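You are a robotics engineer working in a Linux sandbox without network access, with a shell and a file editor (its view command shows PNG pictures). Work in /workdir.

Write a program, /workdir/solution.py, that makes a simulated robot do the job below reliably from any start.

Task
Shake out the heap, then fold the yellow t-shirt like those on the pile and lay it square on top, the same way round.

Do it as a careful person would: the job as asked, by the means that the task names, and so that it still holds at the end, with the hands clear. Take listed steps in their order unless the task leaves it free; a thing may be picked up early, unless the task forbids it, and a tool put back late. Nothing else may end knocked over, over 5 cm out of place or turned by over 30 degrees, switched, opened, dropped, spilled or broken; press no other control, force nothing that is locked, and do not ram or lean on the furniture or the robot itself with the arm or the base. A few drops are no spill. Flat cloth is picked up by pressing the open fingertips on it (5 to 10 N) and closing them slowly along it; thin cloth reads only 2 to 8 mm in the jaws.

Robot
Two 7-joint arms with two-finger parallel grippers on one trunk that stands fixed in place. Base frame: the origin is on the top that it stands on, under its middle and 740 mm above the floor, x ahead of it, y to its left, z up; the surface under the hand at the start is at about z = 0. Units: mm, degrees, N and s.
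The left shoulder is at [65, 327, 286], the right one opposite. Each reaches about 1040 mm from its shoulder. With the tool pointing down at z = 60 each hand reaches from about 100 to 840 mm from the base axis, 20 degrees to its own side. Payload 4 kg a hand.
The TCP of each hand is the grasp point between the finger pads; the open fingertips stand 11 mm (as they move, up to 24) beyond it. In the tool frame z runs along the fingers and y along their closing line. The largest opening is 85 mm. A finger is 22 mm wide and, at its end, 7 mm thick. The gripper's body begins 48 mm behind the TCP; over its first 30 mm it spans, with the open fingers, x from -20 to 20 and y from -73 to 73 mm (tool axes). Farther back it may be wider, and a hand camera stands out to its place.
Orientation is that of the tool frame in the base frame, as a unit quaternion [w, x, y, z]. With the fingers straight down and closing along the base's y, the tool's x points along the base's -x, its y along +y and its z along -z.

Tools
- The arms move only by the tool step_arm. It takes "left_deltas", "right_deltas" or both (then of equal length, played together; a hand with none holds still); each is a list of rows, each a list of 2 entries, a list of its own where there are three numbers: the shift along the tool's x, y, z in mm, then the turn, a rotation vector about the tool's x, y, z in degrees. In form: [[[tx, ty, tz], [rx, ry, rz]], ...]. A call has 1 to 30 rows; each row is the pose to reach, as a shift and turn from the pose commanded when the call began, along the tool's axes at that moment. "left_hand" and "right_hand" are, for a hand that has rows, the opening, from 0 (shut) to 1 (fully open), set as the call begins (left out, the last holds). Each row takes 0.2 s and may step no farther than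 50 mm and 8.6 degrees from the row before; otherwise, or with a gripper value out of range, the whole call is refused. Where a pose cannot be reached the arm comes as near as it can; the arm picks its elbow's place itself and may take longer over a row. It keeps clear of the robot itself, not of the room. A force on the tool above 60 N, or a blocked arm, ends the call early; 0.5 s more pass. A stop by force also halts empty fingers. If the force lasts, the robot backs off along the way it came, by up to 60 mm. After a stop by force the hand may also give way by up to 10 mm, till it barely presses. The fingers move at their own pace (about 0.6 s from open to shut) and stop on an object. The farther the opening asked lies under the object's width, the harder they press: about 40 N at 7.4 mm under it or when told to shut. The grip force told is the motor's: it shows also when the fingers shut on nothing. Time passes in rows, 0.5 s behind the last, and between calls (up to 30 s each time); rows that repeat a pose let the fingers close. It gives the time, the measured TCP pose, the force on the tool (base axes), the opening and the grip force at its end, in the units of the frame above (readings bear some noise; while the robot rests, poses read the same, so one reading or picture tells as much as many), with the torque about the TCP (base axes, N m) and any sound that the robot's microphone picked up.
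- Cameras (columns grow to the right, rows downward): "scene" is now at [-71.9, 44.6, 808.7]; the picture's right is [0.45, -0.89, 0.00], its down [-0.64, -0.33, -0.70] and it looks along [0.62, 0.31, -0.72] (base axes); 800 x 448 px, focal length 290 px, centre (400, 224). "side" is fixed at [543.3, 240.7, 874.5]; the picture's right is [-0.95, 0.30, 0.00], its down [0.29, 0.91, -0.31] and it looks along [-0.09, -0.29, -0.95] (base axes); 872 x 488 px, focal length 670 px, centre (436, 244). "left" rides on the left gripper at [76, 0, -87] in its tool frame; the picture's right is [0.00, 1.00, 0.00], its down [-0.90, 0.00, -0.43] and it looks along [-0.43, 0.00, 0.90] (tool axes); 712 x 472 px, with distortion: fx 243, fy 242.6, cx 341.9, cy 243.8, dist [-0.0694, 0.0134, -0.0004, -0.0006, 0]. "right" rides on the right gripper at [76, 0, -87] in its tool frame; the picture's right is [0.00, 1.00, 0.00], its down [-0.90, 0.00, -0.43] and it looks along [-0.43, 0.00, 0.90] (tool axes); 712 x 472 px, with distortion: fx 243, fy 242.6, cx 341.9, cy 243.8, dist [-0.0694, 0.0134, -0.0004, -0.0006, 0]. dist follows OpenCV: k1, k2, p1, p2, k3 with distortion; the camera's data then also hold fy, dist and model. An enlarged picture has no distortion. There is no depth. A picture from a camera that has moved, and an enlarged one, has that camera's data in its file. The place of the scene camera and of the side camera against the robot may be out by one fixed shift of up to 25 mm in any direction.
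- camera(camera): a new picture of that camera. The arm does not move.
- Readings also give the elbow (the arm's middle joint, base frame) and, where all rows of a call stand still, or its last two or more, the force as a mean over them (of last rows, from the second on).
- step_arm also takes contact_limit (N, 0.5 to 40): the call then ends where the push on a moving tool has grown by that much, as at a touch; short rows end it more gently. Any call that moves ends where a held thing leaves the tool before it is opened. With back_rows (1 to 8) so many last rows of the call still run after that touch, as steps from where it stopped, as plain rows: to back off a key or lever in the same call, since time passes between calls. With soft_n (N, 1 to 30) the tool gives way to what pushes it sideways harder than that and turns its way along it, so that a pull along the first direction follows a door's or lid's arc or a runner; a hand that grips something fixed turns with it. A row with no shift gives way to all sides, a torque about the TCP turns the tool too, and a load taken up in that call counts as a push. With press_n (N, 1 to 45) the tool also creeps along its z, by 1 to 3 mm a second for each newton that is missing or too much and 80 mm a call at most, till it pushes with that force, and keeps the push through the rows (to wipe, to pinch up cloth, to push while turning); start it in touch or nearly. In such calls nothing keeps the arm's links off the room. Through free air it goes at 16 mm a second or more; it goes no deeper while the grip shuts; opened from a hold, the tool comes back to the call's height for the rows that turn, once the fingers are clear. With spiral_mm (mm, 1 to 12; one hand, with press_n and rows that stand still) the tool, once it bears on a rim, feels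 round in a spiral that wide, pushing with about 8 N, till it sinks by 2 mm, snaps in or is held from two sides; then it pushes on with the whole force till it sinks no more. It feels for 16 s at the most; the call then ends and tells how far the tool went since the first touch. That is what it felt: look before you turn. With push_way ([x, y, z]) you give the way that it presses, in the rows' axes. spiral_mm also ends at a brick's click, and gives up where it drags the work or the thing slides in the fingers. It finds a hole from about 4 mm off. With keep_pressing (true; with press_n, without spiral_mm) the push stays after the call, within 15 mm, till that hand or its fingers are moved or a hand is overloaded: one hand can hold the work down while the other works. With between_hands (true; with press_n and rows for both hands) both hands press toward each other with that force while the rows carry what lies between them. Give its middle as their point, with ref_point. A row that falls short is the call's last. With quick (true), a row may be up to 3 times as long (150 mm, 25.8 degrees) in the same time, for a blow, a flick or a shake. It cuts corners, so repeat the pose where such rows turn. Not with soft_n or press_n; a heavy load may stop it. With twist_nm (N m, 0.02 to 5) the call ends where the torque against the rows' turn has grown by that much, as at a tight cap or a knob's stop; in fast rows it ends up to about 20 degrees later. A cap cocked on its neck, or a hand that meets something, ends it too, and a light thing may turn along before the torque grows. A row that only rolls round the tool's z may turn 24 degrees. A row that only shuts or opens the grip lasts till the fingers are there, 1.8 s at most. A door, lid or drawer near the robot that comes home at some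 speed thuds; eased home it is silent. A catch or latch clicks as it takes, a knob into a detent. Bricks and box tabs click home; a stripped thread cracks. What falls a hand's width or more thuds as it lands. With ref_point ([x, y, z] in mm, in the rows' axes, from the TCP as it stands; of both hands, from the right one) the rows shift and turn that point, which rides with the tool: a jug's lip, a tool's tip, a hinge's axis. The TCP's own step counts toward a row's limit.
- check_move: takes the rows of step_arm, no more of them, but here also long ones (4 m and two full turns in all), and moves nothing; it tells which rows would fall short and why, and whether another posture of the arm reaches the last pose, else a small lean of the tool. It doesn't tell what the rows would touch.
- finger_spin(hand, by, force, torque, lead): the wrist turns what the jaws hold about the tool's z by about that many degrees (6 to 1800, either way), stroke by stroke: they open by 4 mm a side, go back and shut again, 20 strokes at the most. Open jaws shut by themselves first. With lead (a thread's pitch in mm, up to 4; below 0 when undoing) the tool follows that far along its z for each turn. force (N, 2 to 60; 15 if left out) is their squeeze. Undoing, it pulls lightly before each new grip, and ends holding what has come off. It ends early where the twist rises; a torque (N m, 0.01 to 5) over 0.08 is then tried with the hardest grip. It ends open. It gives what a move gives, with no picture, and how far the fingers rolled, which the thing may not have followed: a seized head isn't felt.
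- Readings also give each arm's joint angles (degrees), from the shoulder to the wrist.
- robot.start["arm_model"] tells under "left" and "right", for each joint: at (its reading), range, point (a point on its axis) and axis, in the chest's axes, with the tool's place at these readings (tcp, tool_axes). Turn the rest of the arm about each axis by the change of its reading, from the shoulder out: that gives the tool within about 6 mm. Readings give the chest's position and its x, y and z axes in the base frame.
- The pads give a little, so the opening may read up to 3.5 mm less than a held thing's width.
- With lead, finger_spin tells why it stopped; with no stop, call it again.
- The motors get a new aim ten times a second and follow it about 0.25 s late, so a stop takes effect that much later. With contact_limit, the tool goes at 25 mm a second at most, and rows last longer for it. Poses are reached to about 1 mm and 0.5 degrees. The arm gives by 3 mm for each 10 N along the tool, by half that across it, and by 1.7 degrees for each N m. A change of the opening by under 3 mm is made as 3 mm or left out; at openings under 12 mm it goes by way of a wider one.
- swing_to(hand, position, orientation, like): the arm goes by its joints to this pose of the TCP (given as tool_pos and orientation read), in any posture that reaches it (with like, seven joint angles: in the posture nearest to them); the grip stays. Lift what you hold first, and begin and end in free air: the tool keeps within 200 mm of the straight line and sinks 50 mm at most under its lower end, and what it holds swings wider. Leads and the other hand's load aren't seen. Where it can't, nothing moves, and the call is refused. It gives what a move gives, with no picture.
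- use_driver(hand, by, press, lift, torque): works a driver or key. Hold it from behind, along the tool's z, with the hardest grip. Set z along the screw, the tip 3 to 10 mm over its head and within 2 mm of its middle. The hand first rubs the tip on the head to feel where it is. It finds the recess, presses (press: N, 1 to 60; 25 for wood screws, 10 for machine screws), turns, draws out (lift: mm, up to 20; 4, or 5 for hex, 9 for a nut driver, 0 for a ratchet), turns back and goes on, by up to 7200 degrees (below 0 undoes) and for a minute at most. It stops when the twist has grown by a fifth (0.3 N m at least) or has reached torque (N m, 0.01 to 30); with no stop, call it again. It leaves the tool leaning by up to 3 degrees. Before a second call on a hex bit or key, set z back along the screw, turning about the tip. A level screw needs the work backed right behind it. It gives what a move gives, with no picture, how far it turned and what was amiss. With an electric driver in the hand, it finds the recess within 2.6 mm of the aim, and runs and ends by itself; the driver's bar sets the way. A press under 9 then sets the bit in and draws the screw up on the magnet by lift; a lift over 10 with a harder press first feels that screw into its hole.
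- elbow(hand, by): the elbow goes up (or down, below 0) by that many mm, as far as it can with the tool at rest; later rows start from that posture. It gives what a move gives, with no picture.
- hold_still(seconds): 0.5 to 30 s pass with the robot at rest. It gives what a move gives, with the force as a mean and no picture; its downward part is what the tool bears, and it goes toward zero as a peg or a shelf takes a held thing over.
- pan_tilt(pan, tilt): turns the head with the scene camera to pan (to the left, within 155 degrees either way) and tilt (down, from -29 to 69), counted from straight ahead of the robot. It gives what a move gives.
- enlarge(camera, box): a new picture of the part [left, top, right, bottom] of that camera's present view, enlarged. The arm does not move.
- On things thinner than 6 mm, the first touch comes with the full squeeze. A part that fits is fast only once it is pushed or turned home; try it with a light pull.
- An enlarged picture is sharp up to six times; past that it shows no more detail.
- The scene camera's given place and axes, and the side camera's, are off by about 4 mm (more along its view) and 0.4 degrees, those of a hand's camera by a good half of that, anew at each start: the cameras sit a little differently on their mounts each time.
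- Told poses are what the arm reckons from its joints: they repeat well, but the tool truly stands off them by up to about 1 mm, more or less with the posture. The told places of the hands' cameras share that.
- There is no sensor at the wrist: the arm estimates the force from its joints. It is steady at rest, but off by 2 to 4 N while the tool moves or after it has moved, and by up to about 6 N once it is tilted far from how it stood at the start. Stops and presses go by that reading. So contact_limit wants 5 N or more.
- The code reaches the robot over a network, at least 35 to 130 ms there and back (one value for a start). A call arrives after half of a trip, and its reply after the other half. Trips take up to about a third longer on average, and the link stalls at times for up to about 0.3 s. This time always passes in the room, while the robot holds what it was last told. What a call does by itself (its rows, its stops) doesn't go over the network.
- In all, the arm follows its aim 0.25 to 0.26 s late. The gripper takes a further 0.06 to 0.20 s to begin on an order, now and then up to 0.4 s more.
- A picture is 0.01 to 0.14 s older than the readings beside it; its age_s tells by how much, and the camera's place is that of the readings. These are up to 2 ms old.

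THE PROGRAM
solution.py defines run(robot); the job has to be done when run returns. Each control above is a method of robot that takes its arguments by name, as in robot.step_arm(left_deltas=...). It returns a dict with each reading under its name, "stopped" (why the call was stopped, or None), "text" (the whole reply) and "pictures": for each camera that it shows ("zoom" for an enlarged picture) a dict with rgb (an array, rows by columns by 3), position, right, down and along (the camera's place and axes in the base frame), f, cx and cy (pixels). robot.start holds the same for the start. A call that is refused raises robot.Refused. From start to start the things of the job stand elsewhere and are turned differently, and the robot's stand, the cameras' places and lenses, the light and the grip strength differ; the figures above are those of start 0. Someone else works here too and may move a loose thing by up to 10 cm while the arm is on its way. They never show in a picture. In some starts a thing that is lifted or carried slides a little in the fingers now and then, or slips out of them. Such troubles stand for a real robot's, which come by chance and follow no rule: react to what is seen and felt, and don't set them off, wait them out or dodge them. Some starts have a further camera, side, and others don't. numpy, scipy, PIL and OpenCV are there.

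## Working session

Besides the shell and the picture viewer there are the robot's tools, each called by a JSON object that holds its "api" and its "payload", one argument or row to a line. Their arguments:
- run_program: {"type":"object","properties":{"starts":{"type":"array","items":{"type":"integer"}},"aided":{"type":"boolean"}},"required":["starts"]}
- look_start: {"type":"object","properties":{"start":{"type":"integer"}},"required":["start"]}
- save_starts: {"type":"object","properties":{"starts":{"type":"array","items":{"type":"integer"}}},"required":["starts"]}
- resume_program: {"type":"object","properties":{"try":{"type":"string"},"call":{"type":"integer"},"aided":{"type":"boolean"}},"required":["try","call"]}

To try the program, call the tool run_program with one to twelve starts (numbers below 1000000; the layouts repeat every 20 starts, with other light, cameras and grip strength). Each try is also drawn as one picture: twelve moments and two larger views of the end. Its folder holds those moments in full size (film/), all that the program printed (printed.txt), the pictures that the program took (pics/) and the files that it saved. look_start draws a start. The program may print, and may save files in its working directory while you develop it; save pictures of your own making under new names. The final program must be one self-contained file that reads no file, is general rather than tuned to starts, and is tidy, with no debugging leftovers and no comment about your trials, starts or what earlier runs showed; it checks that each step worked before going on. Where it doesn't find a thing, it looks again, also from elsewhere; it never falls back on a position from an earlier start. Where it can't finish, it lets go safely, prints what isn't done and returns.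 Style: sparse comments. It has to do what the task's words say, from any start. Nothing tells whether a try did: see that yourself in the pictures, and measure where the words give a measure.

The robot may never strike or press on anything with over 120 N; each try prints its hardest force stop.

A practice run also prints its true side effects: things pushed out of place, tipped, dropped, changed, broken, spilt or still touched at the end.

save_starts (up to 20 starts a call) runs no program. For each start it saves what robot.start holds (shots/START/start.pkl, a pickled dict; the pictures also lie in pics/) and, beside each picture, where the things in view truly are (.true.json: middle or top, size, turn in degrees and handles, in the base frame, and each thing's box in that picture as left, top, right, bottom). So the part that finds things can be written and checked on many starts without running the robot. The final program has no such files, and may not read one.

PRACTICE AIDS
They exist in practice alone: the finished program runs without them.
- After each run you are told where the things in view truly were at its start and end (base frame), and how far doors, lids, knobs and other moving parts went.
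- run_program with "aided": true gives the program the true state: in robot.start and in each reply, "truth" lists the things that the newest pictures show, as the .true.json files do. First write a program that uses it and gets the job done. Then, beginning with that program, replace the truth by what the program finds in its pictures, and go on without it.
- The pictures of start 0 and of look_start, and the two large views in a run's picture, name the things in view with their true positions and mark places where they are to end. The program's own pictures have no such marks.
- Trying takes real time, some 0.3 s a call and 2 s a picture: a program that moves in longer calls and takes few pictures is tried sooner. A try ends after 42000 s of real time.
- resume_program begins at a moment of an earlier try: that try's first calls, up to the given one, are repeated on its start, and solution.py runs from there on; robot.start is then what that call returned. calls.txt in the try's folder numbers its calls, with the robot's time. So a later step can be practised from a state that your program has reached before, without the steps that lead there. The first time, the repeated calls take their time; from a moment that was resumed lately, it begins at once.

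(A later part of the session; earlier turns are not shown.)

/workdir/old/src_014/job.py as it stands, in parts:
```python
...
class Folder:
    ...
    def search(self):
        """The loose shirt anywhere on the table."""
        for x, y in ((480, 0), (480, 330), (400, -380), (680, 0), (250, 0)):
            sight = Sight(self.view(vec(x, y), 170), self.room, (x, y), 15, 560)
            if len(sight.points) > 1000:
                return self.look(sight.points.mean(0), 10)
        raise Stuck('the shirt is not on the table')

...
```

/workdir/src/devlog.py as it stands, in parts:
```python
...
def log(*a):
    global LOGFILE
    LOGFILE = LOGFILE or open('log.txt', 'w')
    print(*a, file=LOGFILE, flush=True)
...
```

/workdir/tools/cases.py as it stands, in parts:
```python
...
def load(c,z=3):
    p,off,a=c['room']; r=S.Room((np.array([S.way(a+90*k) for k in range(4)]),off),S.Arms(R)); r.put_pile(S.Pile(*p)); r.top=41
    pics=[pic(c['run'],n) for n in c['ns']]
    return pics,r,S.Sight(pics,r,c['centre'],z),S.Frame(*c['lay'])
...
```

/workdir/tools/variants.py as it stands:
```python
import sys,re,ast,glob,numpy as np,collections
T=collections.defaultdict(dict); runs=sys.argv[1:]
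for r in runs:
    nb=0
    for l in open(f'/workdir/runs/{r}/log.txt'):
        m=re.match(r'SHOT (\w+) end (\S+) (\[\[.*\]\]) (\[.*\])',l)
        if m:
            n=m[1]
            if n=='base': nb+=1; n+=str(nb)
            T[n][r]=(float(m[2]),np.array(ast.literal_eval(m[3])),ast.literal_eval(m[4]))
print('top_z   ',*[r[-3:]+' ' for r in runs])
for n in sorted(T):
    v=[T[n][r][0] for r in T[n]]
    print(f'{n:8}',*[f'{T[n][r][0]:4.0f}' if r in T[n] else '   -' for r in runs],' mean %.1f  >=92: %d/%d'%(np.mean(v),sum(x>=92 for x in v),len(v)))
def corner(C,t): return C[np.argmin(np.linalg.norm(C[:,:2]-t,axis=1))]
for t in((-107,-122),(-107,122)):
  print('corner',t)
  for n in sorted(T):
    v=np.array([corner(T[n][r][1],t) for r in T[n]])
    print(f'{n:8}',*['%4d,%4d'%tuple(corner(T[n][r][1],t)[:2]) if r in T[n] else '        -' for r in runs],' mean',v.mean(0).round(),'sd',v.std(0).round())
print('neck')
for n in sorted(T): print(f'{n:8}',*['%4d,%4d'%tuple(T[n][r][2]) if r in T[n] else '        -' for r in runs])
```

```bash
cd /workdir; cat src/vision.py src/shirt.py src/devlog.py; ls runs | tail -50
```

```text
# ---------------------------------------------------------------- pictures

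def project(pic, pts):
    d = np.asarray(pts, float) - pic['position']
    z = d @ pic['along']
    x, y = d @ pic['right'] / np.maximum(z, 1), d @ pic['down'] / np.maximum(z, 1)
    ok = z > 10
    if pic.get('dist') is not None:
        k1, k2, p1, p2, k3 = pic['dist']
        r = np.minimum(x * x + y * y, 5)
        ok &= r < 5
        s = 1 + r * (k1 + r * (k2 + r * k3))
        x, y = x * s + 2 * p1 * x * y + p2 * (r + 2 * x * x), y * s + p1 * (r + 2 * y * y) + 2 * p2 * x * y
    u, v = pic['cx'] + pic['f'] * x, pic['cy'] + pic.get('fy', pic['f']) * y
    return np.where(ok, u, -1e4), np.where(ok, v, -1e4)


def sample(pic, pts, image=None):
    """The picture's values at these places, and whether each is in view."""
    image = pic['rgb'] if image is None else image
    u, v = project(pic, pts)
    seen = (u > 1) & (v > 1) & (u < image.shape[1] - 1) & (v < image.shape[0] - 1)
    u, v = (np.clip(c - .5, -9, 9999).astype(np.float32) for c in (u, v))
    return cv2.remap(image, u, v, cv2.INTER_LINEAR, borderMode=cv2.BORDER_REPLICATE), seen


class Grid:
    """A level raster: columns along the heading, rows along the heading plus 90 degrees."""

    def __init__(self, centre, half, res, heading=0.0):
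        self.centre, self.res = np.array(centre[:2], float), res
        self.axes = np.array([way(heading), way(heading + 90)])
        self.n = int(half / res)
        k = np.arange(-self.n, self.n + 1)
        self.xy = self.place(np.stack(np.meshgrid(k, k), -1) + self.n)

    def place(self, cell):
        return self.centre + (np.asarray(cell, float) - self.n) * self.res @ self.axes

    def cell(self, xy):
        return (np.asarray(xy, float)[..., :2] - self.centre) @ self.axes.T / self.res + self.n

    def at(self, z):
        return np.dstack([self.xy, np.broadcast_to(z, self.xy.shape[:2])])

    def fill(self, polygon):
        mask = np.zeros(self.xy.shape[:2], np.uint8)
        return cv2.fillPoly(mask, [np.round(self.cell(polygon) * 8).astype(np.int32)], 1, shift=3) > 0


def disc(radius):
    n = 2 * int(round(radius)) + 1
    return cv2.getStructuringElement(cv2.MORPH_ELLIPSE, (n, n))


def morph(mask, op, radius):
    return cv2.morphologyEx(mask.astype(np.uint8), op, disc(radius)) > 0


def hsv(rgb):
    return np.moveaxis(cv2.cvtColor(rgb.astype(np.float32) / 255, cv2.COLOR_RGB2HSV), -1, 0)


def yellow(rgb):
    hue, saturation, value = hsv(rgb)
    return (hue > 27) & (hue < 64) & (saturation > .4) & (value > .12)


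def on_hand(pic):
    return pic.get('dist') is not None


def covered(pic):
    """Pixels of a hand camera's picture that its own gripper or the other arm covers."""
    rows, cols = pic['rgb'].shape[:2]
    x, y = np.meshgrid((np.arange(cols) - pic['cx']) / pic['f'], (np.arange(rows) - pic['cy']) / pic['f'])
    fingers = (np.abs(x) > .28 - .25 * (y - .1)) & (np.abs(x) < .52 + 1.6 * (y - .1)) & (y > .08)
    mask = ((fingers | (y > .55)) & on_hand(pic)).astype(np.uint8)
    for centre, radius in zip(*pic.get('other arm', ())):
        u, v = project(pic, centre)
        if u > -1e4:
            cv2.circle(mask, (int(u), int(v)), int(1.15 * radius * pic['f'] / ((centre - pic['position']) @ pic['along'])), 1, -1)
    return mask


def look_down(pic, grid, z):
    """The picture laid on a level at height z, and where it shows that level."""
    rgb, seen = sample(pic, grid.at(z))
    hidden, _ = sample(pic, grid.at(z), covered(pic))
    return rgb, seen & (hidden == 0)


def find_table(pics):
    """The table's outline, as the outward normals of its four edges and their offsets."""
    grid = Grid((250, 0), 900, 4)
    near = norm(grid.xy - (220, 0)) < 220
    votes, slopes = [], []
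    for pic in pics:
        rgb, seen = look_down(pic, grid, 0)
        seen &= ~morph(yellow(rgb), cv2.MORPH_DILATE, 4) & (norm(grid.xy - pic['position'][:2]) < 1.6 * pic['position'][2])
        if (near & seen).sum() < 300:
            continue
        log = np.log(pic['rgb'].astype(np.float32) + 10)
        grey = log.mean(2)
        grain = cv2.medianBlur(np.abs(cv2.GaussianBlur(grey, (0, 0), .7) - cv2.GaussianBlur(grey, (0, 0), 2)), 5)
        tone = np.dstack([cv2.GaussianBlur(log - grey[..., None], (0, 0), 1.2), grey * .1, np.minimum(grain, .02) * 3])
        tone = np.dstack([sample(pic, grid.at(0), tone[..., i].copy())[0] for i in range(5)])
        apart = norm(tone - np.median(tone[near & seen], axis=0))
        votes.append(np.where(seen, np.clip(2 - apart / .03, 0, 1), np.nan))
        if on_hand(pic):
            slopes.append((seen, np.gradient(ndi.gaussian_filter(tone[..., :4], (1, 1, 0)), axis=(1, 0))))
    known = np.isfinite(votes).any(0)
    places, top = grid.xy[known], np.nanmean(np.array(votes)[:, known], 0) - .6

    def outline(heading):
        normals = np.array([way(heading + 90 * k) for k in range(4)])
        reach = places[::3] @ normals.T
        offsets, total = np.full(4, 200.0), 0
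        for k in list(range(4)) * 3:
            within = np.delete(reach < offsets, k, 1).all(1)
            gain = np.cumsum(np.bincount(((reach[within, k] + 2000) / 4).astype(int), top[::3][within], 1000))
            offsets[k], total = (550 + gain[550:].argmax() + 1) * 4 - 2000, gain[550:].max()
        return total, heading, offsets

    def first_edge(heading, offsets, k):
        """The innermost straight step in tone that the hands' pictures share."""
        normals = np.array([way(heading + 90 * i) for i in range(4)])
        reach = grid.xy @ normals.T
        within = np.delete(reach < offsets - 20, k, 2).all(2) & (reach[..., k] > 200)
        steps = []
        for seen, (dx, dy) in slopes:
            line = (reach[within & seen, k] / 3).astype(int)
            slope = (dx * normals[k, 0] + dy * normals[k, 1])[within & seen]
            count = np.bincount(line, minlength=600)
            steps.append(np.where(count > 25, norm(np.stack([np.bincount(line, s, 600) for s in slope.T], 1)) / (count + 1), np.nan))
        shared = np.isfinite(steps).sum(0) > 1
        step = np.zeros(600)
        step[shared] = np.exp(np.nanmean(np.log(np.array(steps)[:, shared] + 1e-4), 0))
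        step[int(offsets[k] / 3) + 12:] = 0
        if step.max() < .003:
            return 0, offsets[k]
        first = np.argmax(step > max(.003, .5 * step.max()))
        return step.max(), (first + step[first:first + 6].argmax() + .5) * 3

    _, heading, offsets = max((outline(a) for a in np.arange(0, 90, 3.0)), key=lambda o: o[0])
    edges = {turn: np.array([first_edge(turn, offsets, k) for k in range(4)]) for turn in heading + np.arange(-3, 3.1, 1)}
    heading = max(edges, key=lambda turn: edges[turn][:, 0].sum())
    return np.array([way(heading + 90 * k) for k in range(4)]), edges[heading][:, 1]


# ---------------------------------------------------------------- the shirt

# The flat shirt: x from its middle line, y from the hem to the collar.
HALF = np.array([(176, 0), (178, 291), (222, 276), (275, 371), (150, 438), (66, 468), (52, 479)], float)
OUTLINE = np.vstack([HALF, (0, 467), HALF[::-1] * [-1, 1]])
BODY, MIDDLE = 176.0, 238.0  # half the width, and where it is folded in half
PRINT, LETTERS, NECK = vec(0, 295), vec(0, 260), vec(0, 470)
HEM, SLEEVE, ARM, SHOULDER = vec(155, 21), vec(245, 361), vec(200, 387), vec(135, 421)
# Where the shirt can be held, and how poor a hold that is.
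HOLDS = (ARM, 0), (HEM, 1), (SLEEVE, 2), (vec(155, 75), 5)
WAIST = np.array([(140, MIDDLE + 3), (-140, MIDDLE + 3)])
OPENING = 38.0  # of the jaws, for a pinch
PLEAT = OPENING / 2  # cloth that a pinch takes up on either side
SIDE_CREASE = 104.0  # from the shirt's middle line
SHEET = Grid((0, MIDDLE), 440, 3)

Hold = collections.namedtuple('Hold', 'point place inward flat flaw hand', defaults=[True, 0, None])


class Lost(Exception):
    pass


class Shape:
    """An outline that can be matched to the cloth's rim."""

    def __init__(self, polygon):
        inside = SHEET.fill(polygon)
        self.field = SHEET.res * (ndi.distance_transform_edt(~inside) - ndi.distance_transform_edt(inside))
        self.field -= np.sign(self.field) * SHEET.res / 2
        self.edge = SHEET.xy[inside & (self.field > -2)]
        self.core = SHEET.xy[::3, ::3][self.field[::3, ::3] < -12]

    def outside(self, xy):
        return ndi.map_coordinates(self.field, SHEET.cell(np.atleast_2d(xy)).T[::-1], order=1, mode='nearest')

    def match(self, rim, flaps, hinge):
        """Moves two flaps, joined loosely at the hinge's points, until their common outline runs along the rim."""
        pivot = rim.mean(0)

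        def moved(p):
            turns = [np.array([way(a), way(a + 90)]) for a in p[4:]]
            return [Frame((f.origin - pivot) @ turn + pivot + shift, *f.axes @ turn) for f, turn, shift in zip(flaps, turns, (p[:2], p[2:4]))]

        def misfit(p):
            a, b = moved(p)
            return vec(np.minimum(self.outside(a.local(rim)), self.outside(b.local(rim))), *[*(a.place(hinge) - b.place(hinge)) / 3] * 12)

        best = np.full(6, .1)
        for scale in (15, 5):
            best = optimize.least_squares(misfit, best, loss='cauchy', f_scale=scale, x_scale=10, max_nfev=30).x
        return moved(best)


FLAT = Shape(OUTLINE)


class Sight:
    """The hands' pictures merged into one view of the cloth from above, at height z."""

    def __init__(self, pics, room, centre, z, half=440):
        self.grid = grid = Grid(centre, half, 2.5)
        slant, cloth, self.ink, self.rough = np.full(grid.xy.shape[:2], np.inf), False, 0, 0
        for pic in pics:
            eye = vec(pic['position'])
            rgb, seen = look_down(pic, grid, z)
            angle = norm(grid.xy - eye[:2]) / eye[2]
            take = seen & (angle < slant) & (room.pile.sight_gap(eye, grid.xy, z) > 12)
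            found = solid(yellow(rgb), 1)
            slant, cloth = np.where(take, angle, slant), np.where(take, found, cloth)
            self.ink = np.where(take, ink(rgb, found, grid.res), self.ink)
            shade = np.log(rgb[..., 0].astype(np.float32) + 5)
            self.rough = np.where(take, cv2.GaussianBlur(shade, (0, 0), 4) - cv2.GaussianBlur(shade, (0, 0), 1), self.rough)
        self.known = np.isfinite(slant) & (room.inside(grid.xy) > 0)
        parts, _ = ndi.label(morph(cloth & self.known, cv2.MORPH_OPEN, 2))
        areas = np.bincount(parts.ravel()) * grid.res ** 2
        areas[0] = 0
        self.cloth = cloth & self.known & morph(areas[parts] > max(1200, areas.max() / 8), cv2.MORPH_DILATE, 4)
        self.bare = self.known & ~self.cloth
        rim = self.cloth & morph(self.bare, cv2.MORPH_DILATE, 1)
        self.points, self.rim = grid.xy[self.cloth], grid.xy[rim]
        self.from_rim = ndi.distance_transform_edt(~rim) * grid.res

    def read(self, image, xy):
        column, row = np.moveaxis(self.grid.cell(xy), -1, 0)
        return ndi.map_coordinates(image.astype(np.float32), np.atleast_1d(row, column), order=0)

    def traced(self, line, slack=9):
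        """The share of these places that the cloth's rim runs along."""
        return np.mean((self.read(self.from_rim, line) < slack) & (self.read(self.known, line) > 0))

    def crossed(self, line, slack=14):
        """The share of these places that are in view but far from the cloth's rim."""
        return np.mean((self.read(self.from_rim, line) > slack) & (self.read(self.known, line) > 0))

    def end(self, tip):
        """Where to pinch an end of the cloth, the direction inward, and how blunt or hidden that end is."""
        near = self.points[norm(self.points - tip) < 45]
        inward = unit(near.mean(0) - tip)
        hidden = 1 - self.read(self.bare, tip - inward * 10)[0]
        return tip + inward * 20, inward, len(near) * self.grid.res ** 2 / 300 + 30 * hidden

    def print_near(self, xy):
        """The middle of the print, if it shows near this place."""
        weights = self.ink[self.cloth] * (norm(self.points - xy) < 110)
        log('   ink', round(weights.sum() * 6.25))  #DEV
        return weights @ self.points / weights.sum() if weights.sum() * self.grid.res ** 2 > 170 else None

    def lettering(self, frame):
        """How far along this frame the print's row of letters lies from its place, or nought if it does not show."""
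        x, y = frame.local(self.points).T
        weights = self.ink[self.cloth] * np.clip(np.abs(x) - 15, 0, 25) * (np.abs(x) < 70)
        rows = ndi.gaussian_filter1d(np.histogram(y - LETTERS[1], np.arange(-40.5, 41), weights=weights)[0], 5)
        log('   letters', rows.argmax() - 40, round(rows.max()))  #DEV
        return (rows.argmax() - 40) * (rows.max() > 70)

    def neckline(self, frame, near):
        """The middle of the front's deep neckline in this frame, if its seam shows all round."""
        seams = ndi.maximum_filter(np.clip(self.rough, 0, .02), 3) * morph(self.cloth, cv2.MORPH_ERODE, 2)
        seams = seams - np.median(seams[self.cloth])
        arc, places = way(np.linspace(198, 342, 30)).T, Grid(near, 45, 3).xy.reshape(-1, 1, 2)
        arcs = [(arc * size) @ [way(turn), way(turn + 90)] for size in ((62, 64), (70, 62), (78, 60)) for turn in (-12, 0, 12)]
        shown = np.array([self.read(seams, frame.place(places + arc)).reshape(-1, 6, 5).mean(2) for arc in arcs])
        log('   neck', round(shown.min(2).max() * 1000, 1))  #DEV
        return places[(shown.min(2) + shown.mean(2))[1].argmax(), 0] if shown.min(2).max() > .012 else None


def hanging(left, right):
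    """The shirt's frame as it hangs from these two points: y toward the left hand, x down its longer flap."""
    middle, line = (left + right) / 2, unit(left - right)
    depths = (OUTLINE - middle) @ across(line)
    return Frame(middle, across(line) * (1 if depths.max() > -depths.min() - 4 * np.sign(across(line)[1]) else -1), line)


def single(hung, point, from_crease=45, from_flap=15):
    """Whether this point lies clear of the crease and of the other flap."""
    x, y = hung.local(point)
    return abs(x) > from_crease and FLAT.outside(hung(-x, y))[0] > from_flap


class Shirt:
    """Explains a sight as the shirt, doubled over between two grips. Its frame places the flap that trails farther."""

    def __init__(self, sight, lay, span, meant=None):
        self.sight, self.lay = sight, lay
        raster = Grid((220, 0), 390, 6)
        places = lay.place(raster.xy)
        cloth = sight.read(sight.cloth, places) > 0
        weight = sight.read(sight.known, places) * np.clip((raster.xy[..., 0] + 30) / 110, .2, 1)

        def overlap(grips, shift):
            moved, flaps = Frame(shift[:2], way(shift[2]), way(shift[2] + 90)), hanging(*grips).local(OUTLINE)
            model = raster.fill(moved.place(flaps)) | raster.fill(moved.place(flaps * [-1, 1]))
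            model &= raster.xy[..., 0] > min(shift[0], -10) - 10
            return weight[model & cloth].sum() / (weight[model | cloth].sum() + 1)

        def refine(grips):
            shift, best = start, overlap(grips, start)
            for step in (16, 16, 16, 8, 8, 4):
                for change in np.vstack([np.eye(3), -np.eye(3)]) * [step, step, step / 4]:
                    score = overlap(grips, shift + change)
                    if score > best:
                        shift, best = shift + change, score
            return best, grips, shift

        ring = cv2.findContours((FLAT.field < -18).astype(np.uint8), cv2.RETR_EXTERNAL, cv2.CHAIN_APPROX_NONE)[0][0]
        ring, start = SHEET.place(ring[::8, 0]), vec(-20, 0, 0)
        pairs = [(a, b) for a in ring[ring[:, 0] >= 0] for b in ring if abs(norm(a - b) - np.clip(span, 150, 520)) < 50]
        pairs = sorted(pairs, key=lambda grips: -overlap(grips, start))[:16] + ([meant] if meant else [])
        self.fit, self.grips, shift = max(map(refine, pairs), key=lambda r: r[0] + .05 * (r[1] is meant))
        self.hung, moved = hanging(*self.grips), Frame(shift[:2], way(shift[2]), way(shift[2] + 90))
        flaps = [lay.place(moved.place(self.hung.local(np.eye(3)[:, 1:]) * [side, 1])) for side in (1, -1)]
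        self.flaps = [Frame(origin, x - origin, y - origin) for origin, x, y in flaps]
        rim = sight.rim[lay.local(sight.rim)[:, 0] > 40][::3]
        if len(rim) > 30:
            self.flaps = FLAT.match(rim, self.flaps, np.array(self.grips))
        self.frame = self.flaps[0]

    def trails(self, point):
        return self.hung.local(point)[0] > 0

    def flap(self, point):
        return self.flaps[0 if self.trails(point) else 1]

    def edge_near(self, point, radius=50):
        return self.flap(point).place(FLAT.edge[norm(FLAT.edge - point) < radius])

    def face_up(self, expected=None):
        """Whether the longer flap lies face up."""
        if self.sight.print_near(self.flap(PRINT).place(PRINT)) is not None:
            return self.trails(PRINT)
        if single(self.hung, LETTERS, 35, 45) and self.sight.read(self.sight.cloth, self.flap(LETTERS).place(LETTERS))[0]:
            return not self.trails(LETTERS)
        if expected is not None:
            return expected
        return self.trails(NECK) == (self.sight.neckline(self.flap(NECK), NECK) is not None)

    def holds(self, held):
        """Where the shirt can be taken: parts that lie flat and clear, and the two ends that it was laid by."""
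        found = []
        for point, flaw in [(p * [side, 1], flaw) for p, flaw in HOLDS for side in (1, -1)]:
            edge, flap = self.edge_near(point), self.flap(point)
            if single(self.hung, point) and self.sight.traced(edge) > .45 + self.sight.crossed(edge):
                found.append(Hold(point, flap.place(point), unit((vec(0, MIDDLE) - point) @ flap.axes), True, flaw + 3 * (not self.trails(point))))
        points = self.sight.points[self.lay.local(self.sight.points)[:, 0] < 70]
        for hand, grip, sign in zip(HANDS, self.grips, (1, -1)):
            corner = min(HEM, SLEEVE, key=lambda corner: norm(corner - np.abs(grip))) * [np.sign(grip[0]), 1]
            if hand in held:
                found.append(Hold(grip, held[hand], None, False, (norm(corner - grip) / 35) ** 2, hand))
            elif norm(corner - grip) < 70 and len(points):
                spot, inward, blunt = self.sight.end(points[np.argmax(points @ (sign * self.lay.y - .3 * self.lay.x))])
                if blunt < 10:
                    found.append(Hold(corner, spot, inward, False, 7))
        return found

    def waist(self):
        """The two holds at the waist, if it lies flat and clear."""
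        sight, frame, core = self.sight, self.frame, FLAT.core[self.hung.local(FLAT.core)[:, 0] > 45]
        if self.fit < .85 or not all(self.trails(w) and single(self.hung, w, 10, -10) for w in WAIST):
            return None
        bare = sight.read(sight.bare, frame.place(core))
        band = (np.abs(core[:, 1] - MIDDLE + 40) < 90) & (np.abs(core[:, 0]) < BODY - 15)
        seams = [frame.place(np.linspace((side * BODY, 70), (side * BODY, MIDDLE), 50)) for side in (1, -1)]
        log('   waist', np.round([bare.mean(), bare[band].mean(), *map(sight.traced, seams), *map(sight.crossed, seams)], 2).tolist())  #DEV
        if bare.mean() > .14 or bare[band].mean() > .04 or max(map(sight.crossed, seams)) > .45 or max(map(sight.traced, seams)) < .25:
            return None
        if max(sight.traced(frame.place(FLAT.edge[norm(FLAT.edge - (0, y)) < 150])) for y in (0, 2 * MIDDLE)) < .3:
            frame = Frame(frame(0, sight.lettering(frame)), frame.x, frame.y)
        x, y = frame.local(sight.rim).T
        holds = []
        for point, side in zip(WAIST, (1, -1)):
            beyond = (side * x - BODY)[(np.abs(side * x - BODY) < 16) & (np.abs(y - MIDDLE + 25) < 45)]
            holds.append(Hold(point, frame.place(point) + side * frame.x * (np.median(beyond) if len(beyond) > 12 else 0), -side * frame.x))
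        return holds


class Halved:
    """The shirt as it lies folded in half: its frame has y from the crease to the collar's middle."""

    def __init__(self, sight, lay):
        self.sight, self.frame = sight, None
        x, y = lay.local(sight.rim).T
        x, y = (c[(np.abs(x + PLEAT) < 60) & (np.abs(y) < 125)] for c in (x, y))
        self.mark = sight.print_near(lay(PRINT[1] - MIDDLE - PLEAT, 0))
        if self.mark is not None and len(x) > 40:
            slope, offset = stats.siegelslopes(x, y)
            up = unit(lay.x - slope * lay.y)
            frame = Frame(self.mark - up * ((self.mark - lay(offset, 0)) @ up), -across(up), up)
            neck = sight.neckline(frame, NECK - (0, MIDDLE))
            self.skew = 0 if neck is None else neck[0]
            self.frame = Frame(frame(self.skew, 0), frame.x, frame.y)
            local = self.frame.local(sight.points)
            self.length = np.percentile(local[np.abs(local[:, 0]) < SIDE_CREASE, 1], 99.7)

    def edge(self, y, half):
        return self.frame.place(np.linspace((-half, y), (half, y), 60))

    def neat(self):
        sight, frame = self.sight, self.frame
        if frame is None:
            return False
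        x, y = frame.local(sight.points).T
        sides = frame.place(np.array([(side * (SIDE_CREASE + 22), y) for side in (1, -1) for y in range(15, 200, 10)]))
        plain = (np.abs(x) < SIDE_CREASE - 8) & (y > 12) & (y < 200) & (np.hypot(x, y - MIDDLE) > 82) & ((np.abs(x) > 70) | (y > 128))
        wrinkled, narrow = np.mean(sight.rough[sight.cloth][plain] > .03), sight.read(sight.bare, sides).mean()
        crease, hem = sight.crossed(self.edge(0, SIDE_CREASE + 15), 9), sight.crossed(self.edge(self.length - 10, SIDE_CREASE), 16)
        log('   halved', frame.origin, round(bearing(frame.y)), 'length', round(self.length), 'skew', self.skew, 'mark', frame.local(self.mark)[1].round(), np.round([narrow, crease, hem, wrinkled, np.percentile(sight.rough[sight.cloth][plain], 98)], 3).tolist())  #DEV
        return (abs(self.length - MIDDLE - 4) < 17 and abs(frame.local(self.mark)[1] + MIDDLE - PRINT[1]) < 16
                and abs(self.skew) < 22 and narrow < .1 and crease < .2 and hem < .4 and wrinkled < .05)
import time, pickle, sys, traceback
np.set_printoptions(precision=0, suppress=True, linewidth=200)
LOGFILE = None; SNAP = True
def log(*a):
    global LOGFILE
    LOGFILE = LOGFILE or open('log.txt', 'w')
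    print(*a, file=LOGFILE, flush=True)
class Logged:
    def __init__(s, robot):
        s.r = robot; s.start = robot.start; s.Refused = robot.Refused; s.t0 = time.time(); s.n = 0; s.truth = None; s.P_ = None
        s.keep(robot.start)
    def keep(s, r):
        T = [t for t in r.get('truth') or [] if 'own_corners' in t]
        if T: s.truth = T[0]
        P = [(np.round(t['centre'][:2]).tolist(), t.get('yaw')) for t in r.get('truth') or [] if t['name'].startswith('folded') and t['centre'][2] > 20]
        if P and P != getattr(s, 'P_', None): s.P_ = P; log('   TRUE PILE', P)
        return bool(T)
    def __getattr__(s, name):
        def call(**kw):
            L = getattr(s.r, name)(**kw); s.n += 1
            who = [f.name for f in traceback.extract_stack()[:-1] if f.name[0] not in '<_' and f.name not in ('move', 'picture', 'call', 'run', 'swing', 'go')][-2:]
            if name in ('camera', 'enlarge'):
                if s.keep(L): log(f"  #{s.n} {name} {kw['camera']} truth", np.array(s.truth['own_corners']).astype(int).tolist(), np.array(s.truth['neck']).astype(int).tolist(), s.truth['lies_open'], s.truth['top_z'], 'C', np.array(s.truth['corners']).astype(int).tolist())
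                else: log(f"  #{s.n} {name} {kw['camera']}")
            elif name == 'check_move': log(f"  #{s.n} check", {k: v for k, v in L.items() if k != 'pictures'})
            elif 'time' in L:
                ex = [l for l in L['text'].split('\n') if not l.startswith(('left_', 'right_', 'chest', 'head', 'time', 'left joints', 'right joints'))]
                n = len(kw.get('left_deltas') or kw.get('right_deltas') or [])
                hs = [h for h in ('left', 'right') if h + '_deltas' in kw or kw.get('hand') == h]
                log(f"  #{s.n} t={L['time']} {'/'.join(who)} {name if name != 'step_arm' else n}", *[f"{h[0].upper()}{vec(L[h+'_tool_pos'])} F{vec(L[h+'_ft_force'])} w{L[h+'_grip_width']} q{vec(L[h+'_joint angles'])}" for h in hs], 'STOP ' + str(L['stopped']) if L['stopped'] else '', 'NOTE ' + str(ex) if ex else '')
                if SNAP and name == 'step_arm' and (who[-1] in ('spread', 'shake', 'stack', 'take_tail') and n > 4):
                    for c in ['side' if 'side' in s.start['pictures'] else 'scene'] + (hs[:1] if who[-1] == 'stack' else []): s.camera(camera=c)
            return L
        return call
DUMPS = [0]
def dump(sight):
    im = np.dstack([sight.known * 90 + sight.ink * 160, sight.known * 90 + sight.cloth * 120 - sight.ink * 200, sight.known * 90 + sight.cloth * 160 - sight.ink * 200]).clip(0, 255).astype(np.uint8)
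    DUMPS[0] += 1; cv2.imwrite(f'sight{DUMPS[0]:02d}.png', np.ascontiguousarray(im[::-1, ::-1].transpose(1, 0, 2))); log('   sight', DUMPS[0], sight.grid.centre)
015_start141
015_start142
016_start200
016_start201
016_start202
016_start203
016_start204
016_start206
016_start207
016_start208
016_start209
016_start212
016_start215
016_start217
017_start220
017_start222
017_start224
017_start225
017_start226
017_start230
017_start231
017_start233
017_start234
017_start236
017_start238
017_start239
018_start240
018_start243
018_start244
018_start245
018_start247
018_start248
018_start249
018_start250
018_start254
018_start256
018_start257
018_start258
019_start261
019_start262
019_start266
019_start269
019_start270
019_start271
019_start276
019_start278
019_start279
019_start281
019_start286
019_start290
```

```bash
cd /workdir; grep -v '^  #' runs/019_start276/log.txt | grep -v -E "sight|ink|neck" | cut -c1-220 | head -80; python tools/variants.py 019_start261 019_start262 019_start266 019_start269 019_start270 019_start271 019_start278 019_start279 019_start281 019_start286 019_start290 2>&1 | cut -c1-220 | head -150
```

```text
   TRUE PILE [([447.0, -184.0], -42.0)]
pile [ 448. -187.] 46 [200. 224.] 34.0 table [470. 604. 332. 662.] 45.0
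felt [ 448. -187.   39.] [-1. -0.  2.]
plan tail right right 0.5 [560. 220.] -140
plan tail right left 1.1 [510. 230.] -135
plan tail left right 4.1 [ 270. -180.] 95
plan ends right 36.8 [190. 130.] -10 1.0
span 507
shirt fit 0.9 [159.  61.] [-117.  430.] up False [-200.  387.] [-245.  361.] [155.  21.]e [-117.  430.]right
   pairs
plan tail right left 1.9 [480. 260.] -130
plan ends right 37.0 [190. 130.] -10 1.0
span 530
shirt fit 0.92 [159.  37.] [-189.  397.] up False [245. 361.] [155.  21.]e [-189.  397.]right
   pairs 46.5[245. 361.][-189.  397.]1 65.2[155.  21.][245. 361.]1 90.4[245. 361.][-189.  397.]0 109.3[155.  21.][245. 361.]0
span 455
shirt fit 0.9 [245. 361.] [-189.  397.] up True [-155.   21.] [-155.   75.] [245. 361.]e [-245.  361.]e
   waist [0.05, 0.02, 0.0, 1.0, 0.16, 0.0]
   halve 0.3 17.4 20.4
span 280
pile now [ 438. -179.] 44.3 [221. 223.] 38.0
   halved [412. -64.] 115 length 225 skew 0 mark 24.0 [0.0, 0.05, 0.0, 0.057, 0.076]
   pairs 83.4[-155.   21.][-245.  361.]1
span 117
shirt fit 0.54 [195. 394.] [  3. 448.] up True
   pairs
plan tail right right 1.0 [620. 190.] -150
plan tail right left 1.5 [510. 230.] -135
plan tail left right 6.6 [ 410. -150.] 110
plan ends right 40.3 [190. 130.] -10 1.0
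span 446
top_z    261  262  266  269  270  271  278  279  281  286  290 
again      84   88   88   83   83   94   92   99   82   94   86  mean 88.5  >=92: 4/11
base1      89   99   88   82   80   93   88  103   82   83   89  mean 88.7  >=92: 3/11
base2      83   95   95   93   79   99   93   93   87  101   91  mean 91.7  >=92: 7/11
deep       83  103   93   80   87  102   90   97   86   94   90  mean 91.4  >=92: 5/11
drag       88   91   95   90   77   79   88   83   94   97   85  mean 87.9  >=92: 3/11
fast       85   95   91   82   77   99   87   78   81   95   89  mean 87.2  >=92: 3/11
high       82   92   99   86   86  104   91   94   86   87   91  mean 90.7  >=92: 4/11
inw        90   93  103   87   85  107   90   84   87  107   95  mean 93.5  >=92: 5/11
low        88   99   88   84   78   96   98   79   82   83   85  mean 87.3  >=92: 3/11
out        86   95   89   80   85   92   78   79   82   90   91  mean 86.1  >=92: 2/11
roll       86   96   99   79   79   97   88   78   83   77   90  mean 86.5  >=92: 3/11
slack      86   90   86   81   90  105  110   88   85   97   92  mean 91.8  >=92: 4/11
taut       87   96   92   77   80   80   92   86   81   94   96  mean 87.4  >=92: 5/11
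corner (-107, -122)
again    -118, -81 -126, -95  -74,-197 -125, -97  -91, -90 -103,-101  -85,-141 -120, -65 -164,-103  -89,-155  -93,-120  mean [-108. -113.   49.] sd [24. 36. 18.]
base1     -79,-113 -105, -92 -103, -96 -123, -96  -93,-111  -83,-109 -121,-102  -93,-103  -86,-121  -63,-120  -73,-127  mean [ -93. -108.   66.] sd [18. 11.  9.]
base2     -93, -96  -73,-105  -79,-186 -105, -80  -69,-116  -92, -99  -62,-142 -111, -75  -95,-114  -97,-155  -86,-118  mean [ -87. -117.   56.] sd [15. 31. 18.]
deep      -81,-123  -82, -92  -75,-115 -120,-100  -99,-101  -96, -85 -112,-105 -104,-103  -91,-118 -104,-137  -86,-117  mean [ -95. -109.   61.] sd [13. 14. 15.]
drag      -82,-124  -72,-103  -60,-128  -74,-101  -69,-124  -88,-122  -69,-134  -84,-114  -78,-110  -58,-132  -68,-126  mean [ -73. -120.   65.] sd [ 9. 11.  6.]
fast      -85,-124 -100, -82  -76,-112 -116, -98  -95,-116 -104, -93 -119,-107 -105,-101  -88,-129  -99,-142  -87,-118  mean [ -98. -111.   63.] sd [13. 16. 13.]
high     -100,-132 -116, -77  -81,-114 -122, -99 -107,-112  -99,-105 -122,-104 -109,-106  -96,-127  -86,-121  -88,-130  mean [-102. -112.   62.] sd [14. 15. 12.]
inw       -97, -89 -106, -78  -86,-122 -114, -77  -75,-115  -95, -87  -77,-127 -112, -97 -120, -98 -101,-150  -81,-121  mean [ -97. -106.   60.] sd [15. 22. 10.]
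low       -80,-107  -82, -98  -47,-125 -114, -66  -92, -96  -67,-113  -62,-124 -106, -90  -86,-109  -50,-115  -71,-122  mean [ -78. -106.   64.] sd [20. 17. 10.]
out       -91,-102  -96, -88  -62,-123 -118,-100  -90, -98 -105,-107 -102,-131 -110, -94  -91,-123  -88,-164  -82,-121  mean [ -94. -114.   61.] sd [14. 21. 15.]
roll      -88,-110  -88, -95  -65,-180 -127, -97  -90,-101 -102, -89  -98,-123 -108,-101  -83,-126  -66,-127  -83,-128  mean [ -91. -116.   58.] sd [17. 24. 15.]
slack    -108,-108  -93,-100 -108, -91 -121, -93  -90, -92 -100, -88  -60,-134 -107, -89  -99,-105 -112,-128  -89,-114  mean [ -99. -104.   61.] sd [15. 15. 12.]
taut      -83,-122 -116, -65 -109, -99 -123,-100  -98, -98 -126,-107  -75,-130 -117,-100 -107,-112 -109,-145  -77,-128  mean [-104. -110.   59.] sd [17. 20. 17.]
corner (-107, 122)
again    -125, 116 -101,  97  -91, 113  -98, 111 -123, 122 -102, 106 -128, 108 -102, 106 -152,  85 -100, 108 -113, 109  mean [-112.  107.   42.] sd [17.  9. 10.]
base1     -94, 118  -84, 108  -79, 117 -104, 103 -111, 108 -107, 102 -107,  83 -106,  96  -92, 114 -115,  90 -105, 100  mean [-100.  104.   50.] sd [11. 11.  6.]
base2    -111, 105  -82, 122  -86, 103 -102, 117 -116, 116 -104, 105 -118,  97 -106, 116 -107, 107  -95, 101 -107, 109  mean [-103.  109.   46.] sd [11.  7.  4.]
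deep      -85, 116  -73, 115  -78, 124 -105, 106 -114, 102 -105, 104 -105,  85 -101, 103 -103, 105  -93, 106  -94, 115  mean [-96. 107.  48.] sd [12. 10.  5.]
drag      -84, 113  -95, 115  -84,  97  -93, 119 -101, 118  -99, 105  -95, 103  -89, 118  -92, 108  -86, 105  -89, 112  mean [-92. 110.  49.] sd [5. 7. 4.]
fast      -95, 114  -94, 112  -88, 122 -102, 106 -111, 113 -104, 100 -104,  90  -89, 128 -106, 104  -94, 107 -100, 114  mean [-99. 110.  47.] sd [ 7. 10.  4.]
high      -85, 107  -86, 108  -86, 113 -102,  98  -98, 109  -99,  89  -63, 109  -83, 110 -104,  89  -87, 114 -100, 105  mean [-90. 105.  47.] sd [11.  8.  6.]
inw      -108,  97  -96, 113  -94,  90 -110, 113 -120, 111 -106, 102  -89,  97  -91, 124  -97, 116  -97,  99 -112, 104  mean [-102.  106.   47.] sd [ 9. 10.  5.]
low      -100, 113 -102, 108  -88, 126 -104, 120 -114, 119 -111, 112 -119, 106  -96, 137 -104, 124 -107, 112 -111, 112  mean [-105.  117.   51.] sd [8. 9. 7.]
out      -103, 111 -101, 105  -87, 120 -106, 111 -109, 115 -106, 106 -115,  81  -99, 131  -96, 120 -102, 103  -98, 113  mean [-102.  111.   47.] sd [ 7. 12.  5.]
roll     -103, 101 -102,  95  -86, 101 -104, 107 -117, 111 -104, 105 -113,  94  -90, 128 -106, 106 -109, 107 -108, 103  mean [-104.  105.   46.] sd [9. 9. 5.]
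slack     -93, 110  -96,  99  -89, 121 -103, 105 -112, 111 -105, 104  -77, 109  -94, 113  -96, 112  -94, 106  -96, 117  mean [-96. 110.  47.] sd [9. 6. 5.]
taut      -94, 118  -95, 113 -104,  93  -93, 116 -111, 115 -104, 104  -99,  97  -93, 107 -114, 102 -102, 104 -108, 100  mean [-102.  106.   43.] sd [7. 8. 5.]
neck
again      14, 121  -13, 110    0, 116    4, 127    6, 135    3, 113    2, 119    2, 115    9, 115   -1, 121    0, 121
base1       3, 118   -6, 106   -2, 113    6, 121    0, 122   -5, 110   -5, 108   -5, 111    3, 122   -1, 120    3, 117
base2       6, 123   -7, 111   -3, 110    9, 125    2, 132    0, 115   -1, 121   -1, 119    5, 123   -3, 116    2, 119
deep        2, 117  -10, 103    2, 112    6, 121    1, 128   -3, 113   -5, 112    0, 117    5, 123   -2, 118    8, 122
drag        2, 117   -7, 110   -2, 108    8, 127    0, 127   -5, 110   -3, 117    0, 116    4, 122   -1, 118    6, 120
fast        3, 118   -8, 109    2, 113    9, 121    0, 126   -3, 111   -2, 112    1, 119    5, 121   -1, 119    3, 119
high        1, 113   -9, 102   -7, 103    5, 121   -1, 126   -5, 104   -5, 106   -5, 107    4, 116    1, 119    3, 117
inw         6, 121   -4, 114   -4, 106   11, 125    0, 129   -1, 113    0, 119    2, 118    9, 126   -5, 115    7, 121
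low         7, 123   -5, 110    5, 116   10, 124    4, 129    0, 118    3, 126    4, 125    5, 128    1, 125    7, 121
out         8, 125   -8, 107    4, 117    6, 119    1, 126   -3, 114   -4, 110    1, 124    2, 123   -2, 119    4, 119
roll        5, 120   -8, 105   -3, 110    8, 121    0, 127   -1, 113   -3, 118   -1, 119    5, 121    1, 123    2, 118
slack       5, 115   -9, 101    0, 106    8, 117    3, 124    0, 110    2, 116    0, 112    5, 120    0, 115    7, 117
taut        0, 122   -7, 107   -5, 110    3, 125    0, 128   -3, 115   -2, 126   -3, 118    2, 126   -1, 120    1, 120
```

```bash
cd /workdir; for r in runs/018_* runs/019_*; do echo $r $(grep -c 'truth.* True ' $r/log.txt) $(grep -c 'truth.* False ' $r/log.txt); done; ls runs/018_start240 | head -30; grep -h truth runs/018_start240/log.txt | tail -3 | cut -c1-300; ls; cat NOTES* 2>/dev/null | head
```

```text
runs/018_start240 0 0
runs/018_start243 0 0
runs/018_start244 0 0
runs/018_start245 0 0
runs/018_start247 0 0
runs/018_start248 0 0
runs/018_start249 0 0
runs/018_start250 0 0
runs/018_start254 0 0
runs/018_start256 0 0
runs/018_start257 0 0
runs/018_start258 0 0
runs/019_start261 0 0
runs/019_start262 0 0
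runs/019_start266 0 0
runs/019_start269 0 0
runs/019_start270 0 0
runs/019_start271 0 0
runs/019_start276 0 0
runs/019_start278 0 0
runs/019_start279 0 0
runs/019_start281 0 0
runs/019_start286 0 0
runs/019_start290 0 0
calls.txt
film
film.png
log.txt
pics
printed.txt
sight01.png
sight02.png
sight03.png
sight04.png
sight05.png
sight06.png
sight07.png
sight08.png
solution.py
  #169 camera left truth [[257, 349, 51], [253, 438, 43], [320, 332, 42], [298, 381, 57]] [241, 447, 53] 0.27 87.0 C [[477, 394, 75], [289, 513, 39], [199, 361, 53], [374, 226, 55]]
  #181 camera left truth [[256, 342, 53], [252, 438, 43], [320, 332, 42], [294, 373, 58]] [235, 437, 52] 0.29 78.0 C [[475, 395, 55], [286, 512, 47], [189, 317, 51], [360, 217, 57]]
  #183 camera left truth [[256, 342, 53], [252, 438, 43], [320, 332, 42], [294, 373, 58]] [235, 437, 52] 0.29 78.0 C [[475, 395, 55], [286, 512, 47], [189, 317, 51], [360, 217, 57]]
build.sh
exp.sh
old
pics
runs
shots
solution.py
src
start0
tools
v
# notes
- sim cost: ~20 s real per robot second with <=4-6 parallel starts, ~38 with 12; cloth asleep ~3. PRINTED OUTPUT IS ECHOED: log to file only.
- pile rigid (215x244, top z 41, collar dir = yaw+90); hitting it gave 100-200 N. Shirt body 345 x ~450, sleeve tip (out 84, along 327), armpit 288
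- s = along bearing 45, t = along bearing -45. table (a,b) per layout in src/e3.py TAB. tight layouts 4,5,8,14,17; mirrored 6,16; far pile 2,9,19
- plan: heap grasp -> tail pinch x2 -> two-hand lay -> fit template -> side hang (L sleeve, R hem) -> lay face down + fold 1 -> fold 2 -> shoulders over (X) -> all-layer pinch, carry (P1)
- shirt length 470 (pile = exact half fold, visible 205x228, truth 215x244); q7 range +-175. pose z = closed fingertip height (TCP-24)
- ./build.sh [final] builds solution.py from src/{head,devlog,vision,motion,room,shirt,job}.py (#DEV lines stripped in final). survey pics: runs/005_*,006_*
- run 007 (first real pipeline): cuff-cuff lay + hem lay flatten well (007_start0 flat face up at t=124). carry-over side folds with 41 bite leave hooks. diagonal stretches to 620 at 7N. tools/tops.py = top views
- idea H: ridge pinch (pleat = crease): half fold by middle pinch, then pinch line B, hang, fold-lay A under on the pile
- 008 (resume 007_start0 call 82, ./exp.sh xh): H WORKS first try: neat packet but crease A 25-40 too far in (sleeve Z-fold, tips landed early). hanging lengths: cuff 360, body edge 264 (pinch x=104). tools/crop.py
```

```bash
cd /workdir; f=$(ls shots/*/pics/*.true.json | head -1); python -c "
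import json,sys
d=json.load(open('$f'))
print(json.dumps(d)[:3000])"; cat tools/packets.py tools/final.py
```

```text
{"time_s": 0.0, "things": [{"name": "yellow t-shirt", "centre": [623.0, 85.0, 35.0], "corners": [[743.0, 129.0, 4.0], [527.0, 145.0, 11.0], [510.0, 43.0, 7.0], [666.0, 3.0, 10.0]], "top_z": 128.0, "own_corners": [[676.0, 146.0, 2.0], [643.0, 75.0, 1.0], [535.0, 133.0, 1.0], [717.0, 88.0, 3.0]], "lies_open": 0.18, "neck": [525.0, 44.0, 2.0], "box": [169, 218, 265, 316]}, {"name": "folded yellow t-shirt", "centre": [329.0, 371.0, 31.0], "size": [215.0, 244.0, 21.0], "yaw": 59.0, "tilt": 0, "foot_top_z": [21.0, 41.0], "box": [280, -5, 461, 204]}, {"name": "folded yellow t-shirt", "centre": [322.0, 368.0, 10.0], "size": [215.0, 244.0, 21.0], "yaw": 57.0, "tilt": 0, "foot_top_z": [-2.0, 22.0]}]}
import sys,re,ast,glob; sys.path[:0]=['/workdir','/workdir/tools','/tmp']
from cases import *; import cv2; from sheet import sheet
ims=[];lab=[]
for run in sys.argv[1:]:
    L,P=index(run); txt='\n'.join(L); ns=[]
    for i,l in enumerate(L):
        if i in P and 'side' not in l: ns.append(P[i])
        m=re.match(r'pile now \[(.*?)\] (\S+) \[(.*?)\] (\S+)',l)
        if m: pile=S.Pile(*V(m[1]),float(m[2]),*V(m[3]),float(m[4]))
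        if l.startswith('stack '):
            g=S.Grid(pile.frame.origin,170,1.25,S.bearing(pile.frame.x)); row=[]
            for n in ns[-2:]:
                p=pic(run,n); rgb,seen=S.look_down(p,g,56); sh=np.log(rgb[...,0].astype(np.float32)+5); r=cv2.GaussianBlur(sh,(0,0),8)-cv2.GaussianBlur(sh,(0,0),2)
                im=rgb[...,::-1].copy(); e=g.cell(p['position'][:2]).astype(int); cv2.circle(im,tuple(e.tolist()),3,(0,0,255),-1)
                cv2.rectangle(im,*[tuple(g.cell(pile.frame(s*107,s*122)).astype(int).tolist()) for s in (1,-1)],(255,0,0),1)
                row+=[im[::-1]]
            ims.append(np.hstack(row)); lab.append(run)
cv2.imwrite('/tmp/s.png',sheet(ims,3,ims[0].shape[1],lab))
"final.py out run...: the last two pictures of each run, cropped round the pile"
import sys,re,glob,cv2,numpy as np; sys.path[:0]=['/workdir','/workdir/tools']
import solution as S; from tops import pic; from sheet import sheet
ims=[];lab=[]; N=2
for a in sys.argv[2:]:
    if a.startswith('n='): N=int(a[2:]); continue
    L=open(f'/workdir/runs/{a}/log.txt').read()
    m=re.findall(r'\npile (?:now )?\[\s*(\S+)\s+(\S+)\]',L)[-1]; c=S.vec(float(m[0]),float(m[1]),55)
    for f in sorted(glob.glob(f'/workdir/runs/{a}/pics/*.png'))[-N:]:
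        p=pic(a,f.split('/')[-1][:3]); u,v=S.project(p,c); r=190*p['f']/((c-p['position'])@p['along']); k=200/r
        ims.append(cv2.warpAffine(p['rgb'][...,::-1],np.array([[k,0,200-k*u],[0,k,190-k*v]]),(400,380),flags=cv2.INTER_CUBIC)); lab.append(a[9:]+' '+p['name'])
cv2.imwrite(sys.argv[1],sheet(ims,4,400,lab))
```

```bash
cd /workdir; python - <<'E'
import re,glob
for r in sorted(glob.glob('runs/01[89]_*')):
    out=[]
    for l in open(r+'/log.txt'):
        m=re.search(r'camera (\w+) truth .*\] (\d\.\d+) (\d+\.\d) C',l)
        if m: out.append((float(m[2]),float(m[3]),m[1]))
    flat=[o for o,z,c in out if z<70]
    print(r, 'max', max(o for o,z,c in out), 'max flat', max(flat), [o for o,z,c in out if z<70 and c=='left'])
E
```

```text
runs/018_start240 max 0.74 max flat 0.74 [0.6, 0.6, 0.61, 0.61, 0.74, 0.48, 0.48, 0.48]
runs/018_start243 max 0.74 max flat 0.74 [0.74, 0.52, 0.52, 0.52]
runs/018_start244 max 0.72 max flat 0.72 [0.72, 0.52, 0.52, 0.52]
runs/018_start245 max 0.72 max flat 0.72 [0.59, 0.72, 0.52, 0.52, 0.52]
runs/018_start247 max 0.87 max flat 0.87 [0.87, 0.49, 0.49, 0.49, 0.76]
runs/018_start248 max 0.77 max flat 0.77 [0.57, 0.57, 0.7, 0.77, 0.55, 0.55, 0.77, 0.5, 0.5, 0.5]
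runs/018_start249 max 0.74 max flat 0.74 [0.64, 0.64, 0.74, 0.5, 0.5, 0.5]
runs/018_start250 max 0.75 max flat 0.75 [0.52, 0.52, 0.59, 0.59, 0.75, 0.51, 0.51, 0.51]
runs/018_start254 max 0.77 max flat 0.77 [0.77, 0.51, 0.51, 0.51]
runs/018_start256 max 0.64 max flat 0.64 [0.61, 0.61, 0.64, 0.48]
runs/018_start257 max 0.75 max flat 0.75 [0.58, 0.58, 0.72, 0.75, 0.73, 0.52, 0.52, 0.52]
runs/018_start258 max 0.72 max flat 0.72 [0.57, 0.57, 0.72, 0.51, 0.51, 0.51]
runs/019_start261 max 0.75 max flat 0.75 [0.65, 0.65, 0.75, 0.49, 0.49, 0.49]
runs/019_start262 max 0.68 max flat 0.68 [0.68, 0.68, 0.53, 0.53, 0.53]
runs/019_start266 max 0.75 max flat 0.75 [0.59, 0.59, 0.75, 0.51]
runs/019_start269 max 0.68 max flat 0.68 [0.68, 0.68, 0.5, 0.5, 0.5]
runs/019_start270 max 0.76 max flat 0.76 [0.6, 0.6, 0.76, 0.51, 0.51, 0.51]
runs/019_start271 max 0.87 max flat 0.87 [0.71, 0.71, 0.83, 0.52, 0.52, 0.52, 0.54, 0.54, 0.82, 0.87, 0.51, 0.51, 0.51]
runs/019_start276 max 0.61 max flat 0.61 [0.52, 0.52, 0.54, 0.54, 0.61, 0.46, 0.29, 0.29]
runs/019_start278 max 0.71 max flat 0.71 [0.6, 0.6, 0.71, 0.52, 0.52, 0.52]
runs/019_start279 max 0.75 max flat 0.75 [0.75, 0.48, 0.48, 0.48]
runs/019_start281 max 0.73 max flat 0.73 [0.58, 0.58, 0.73, 0.5, 0.5, 0.5]
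runs/019_start286 max 0.76 max flat 0.76 [0.59, 0.59, 0.76, 0.52]
runs/019_start290 max 0.74 max flat 0.74 [0.53, 0.53, 0.59, 0.59, 0.74, 0.5, 0.5, 0.5]
```

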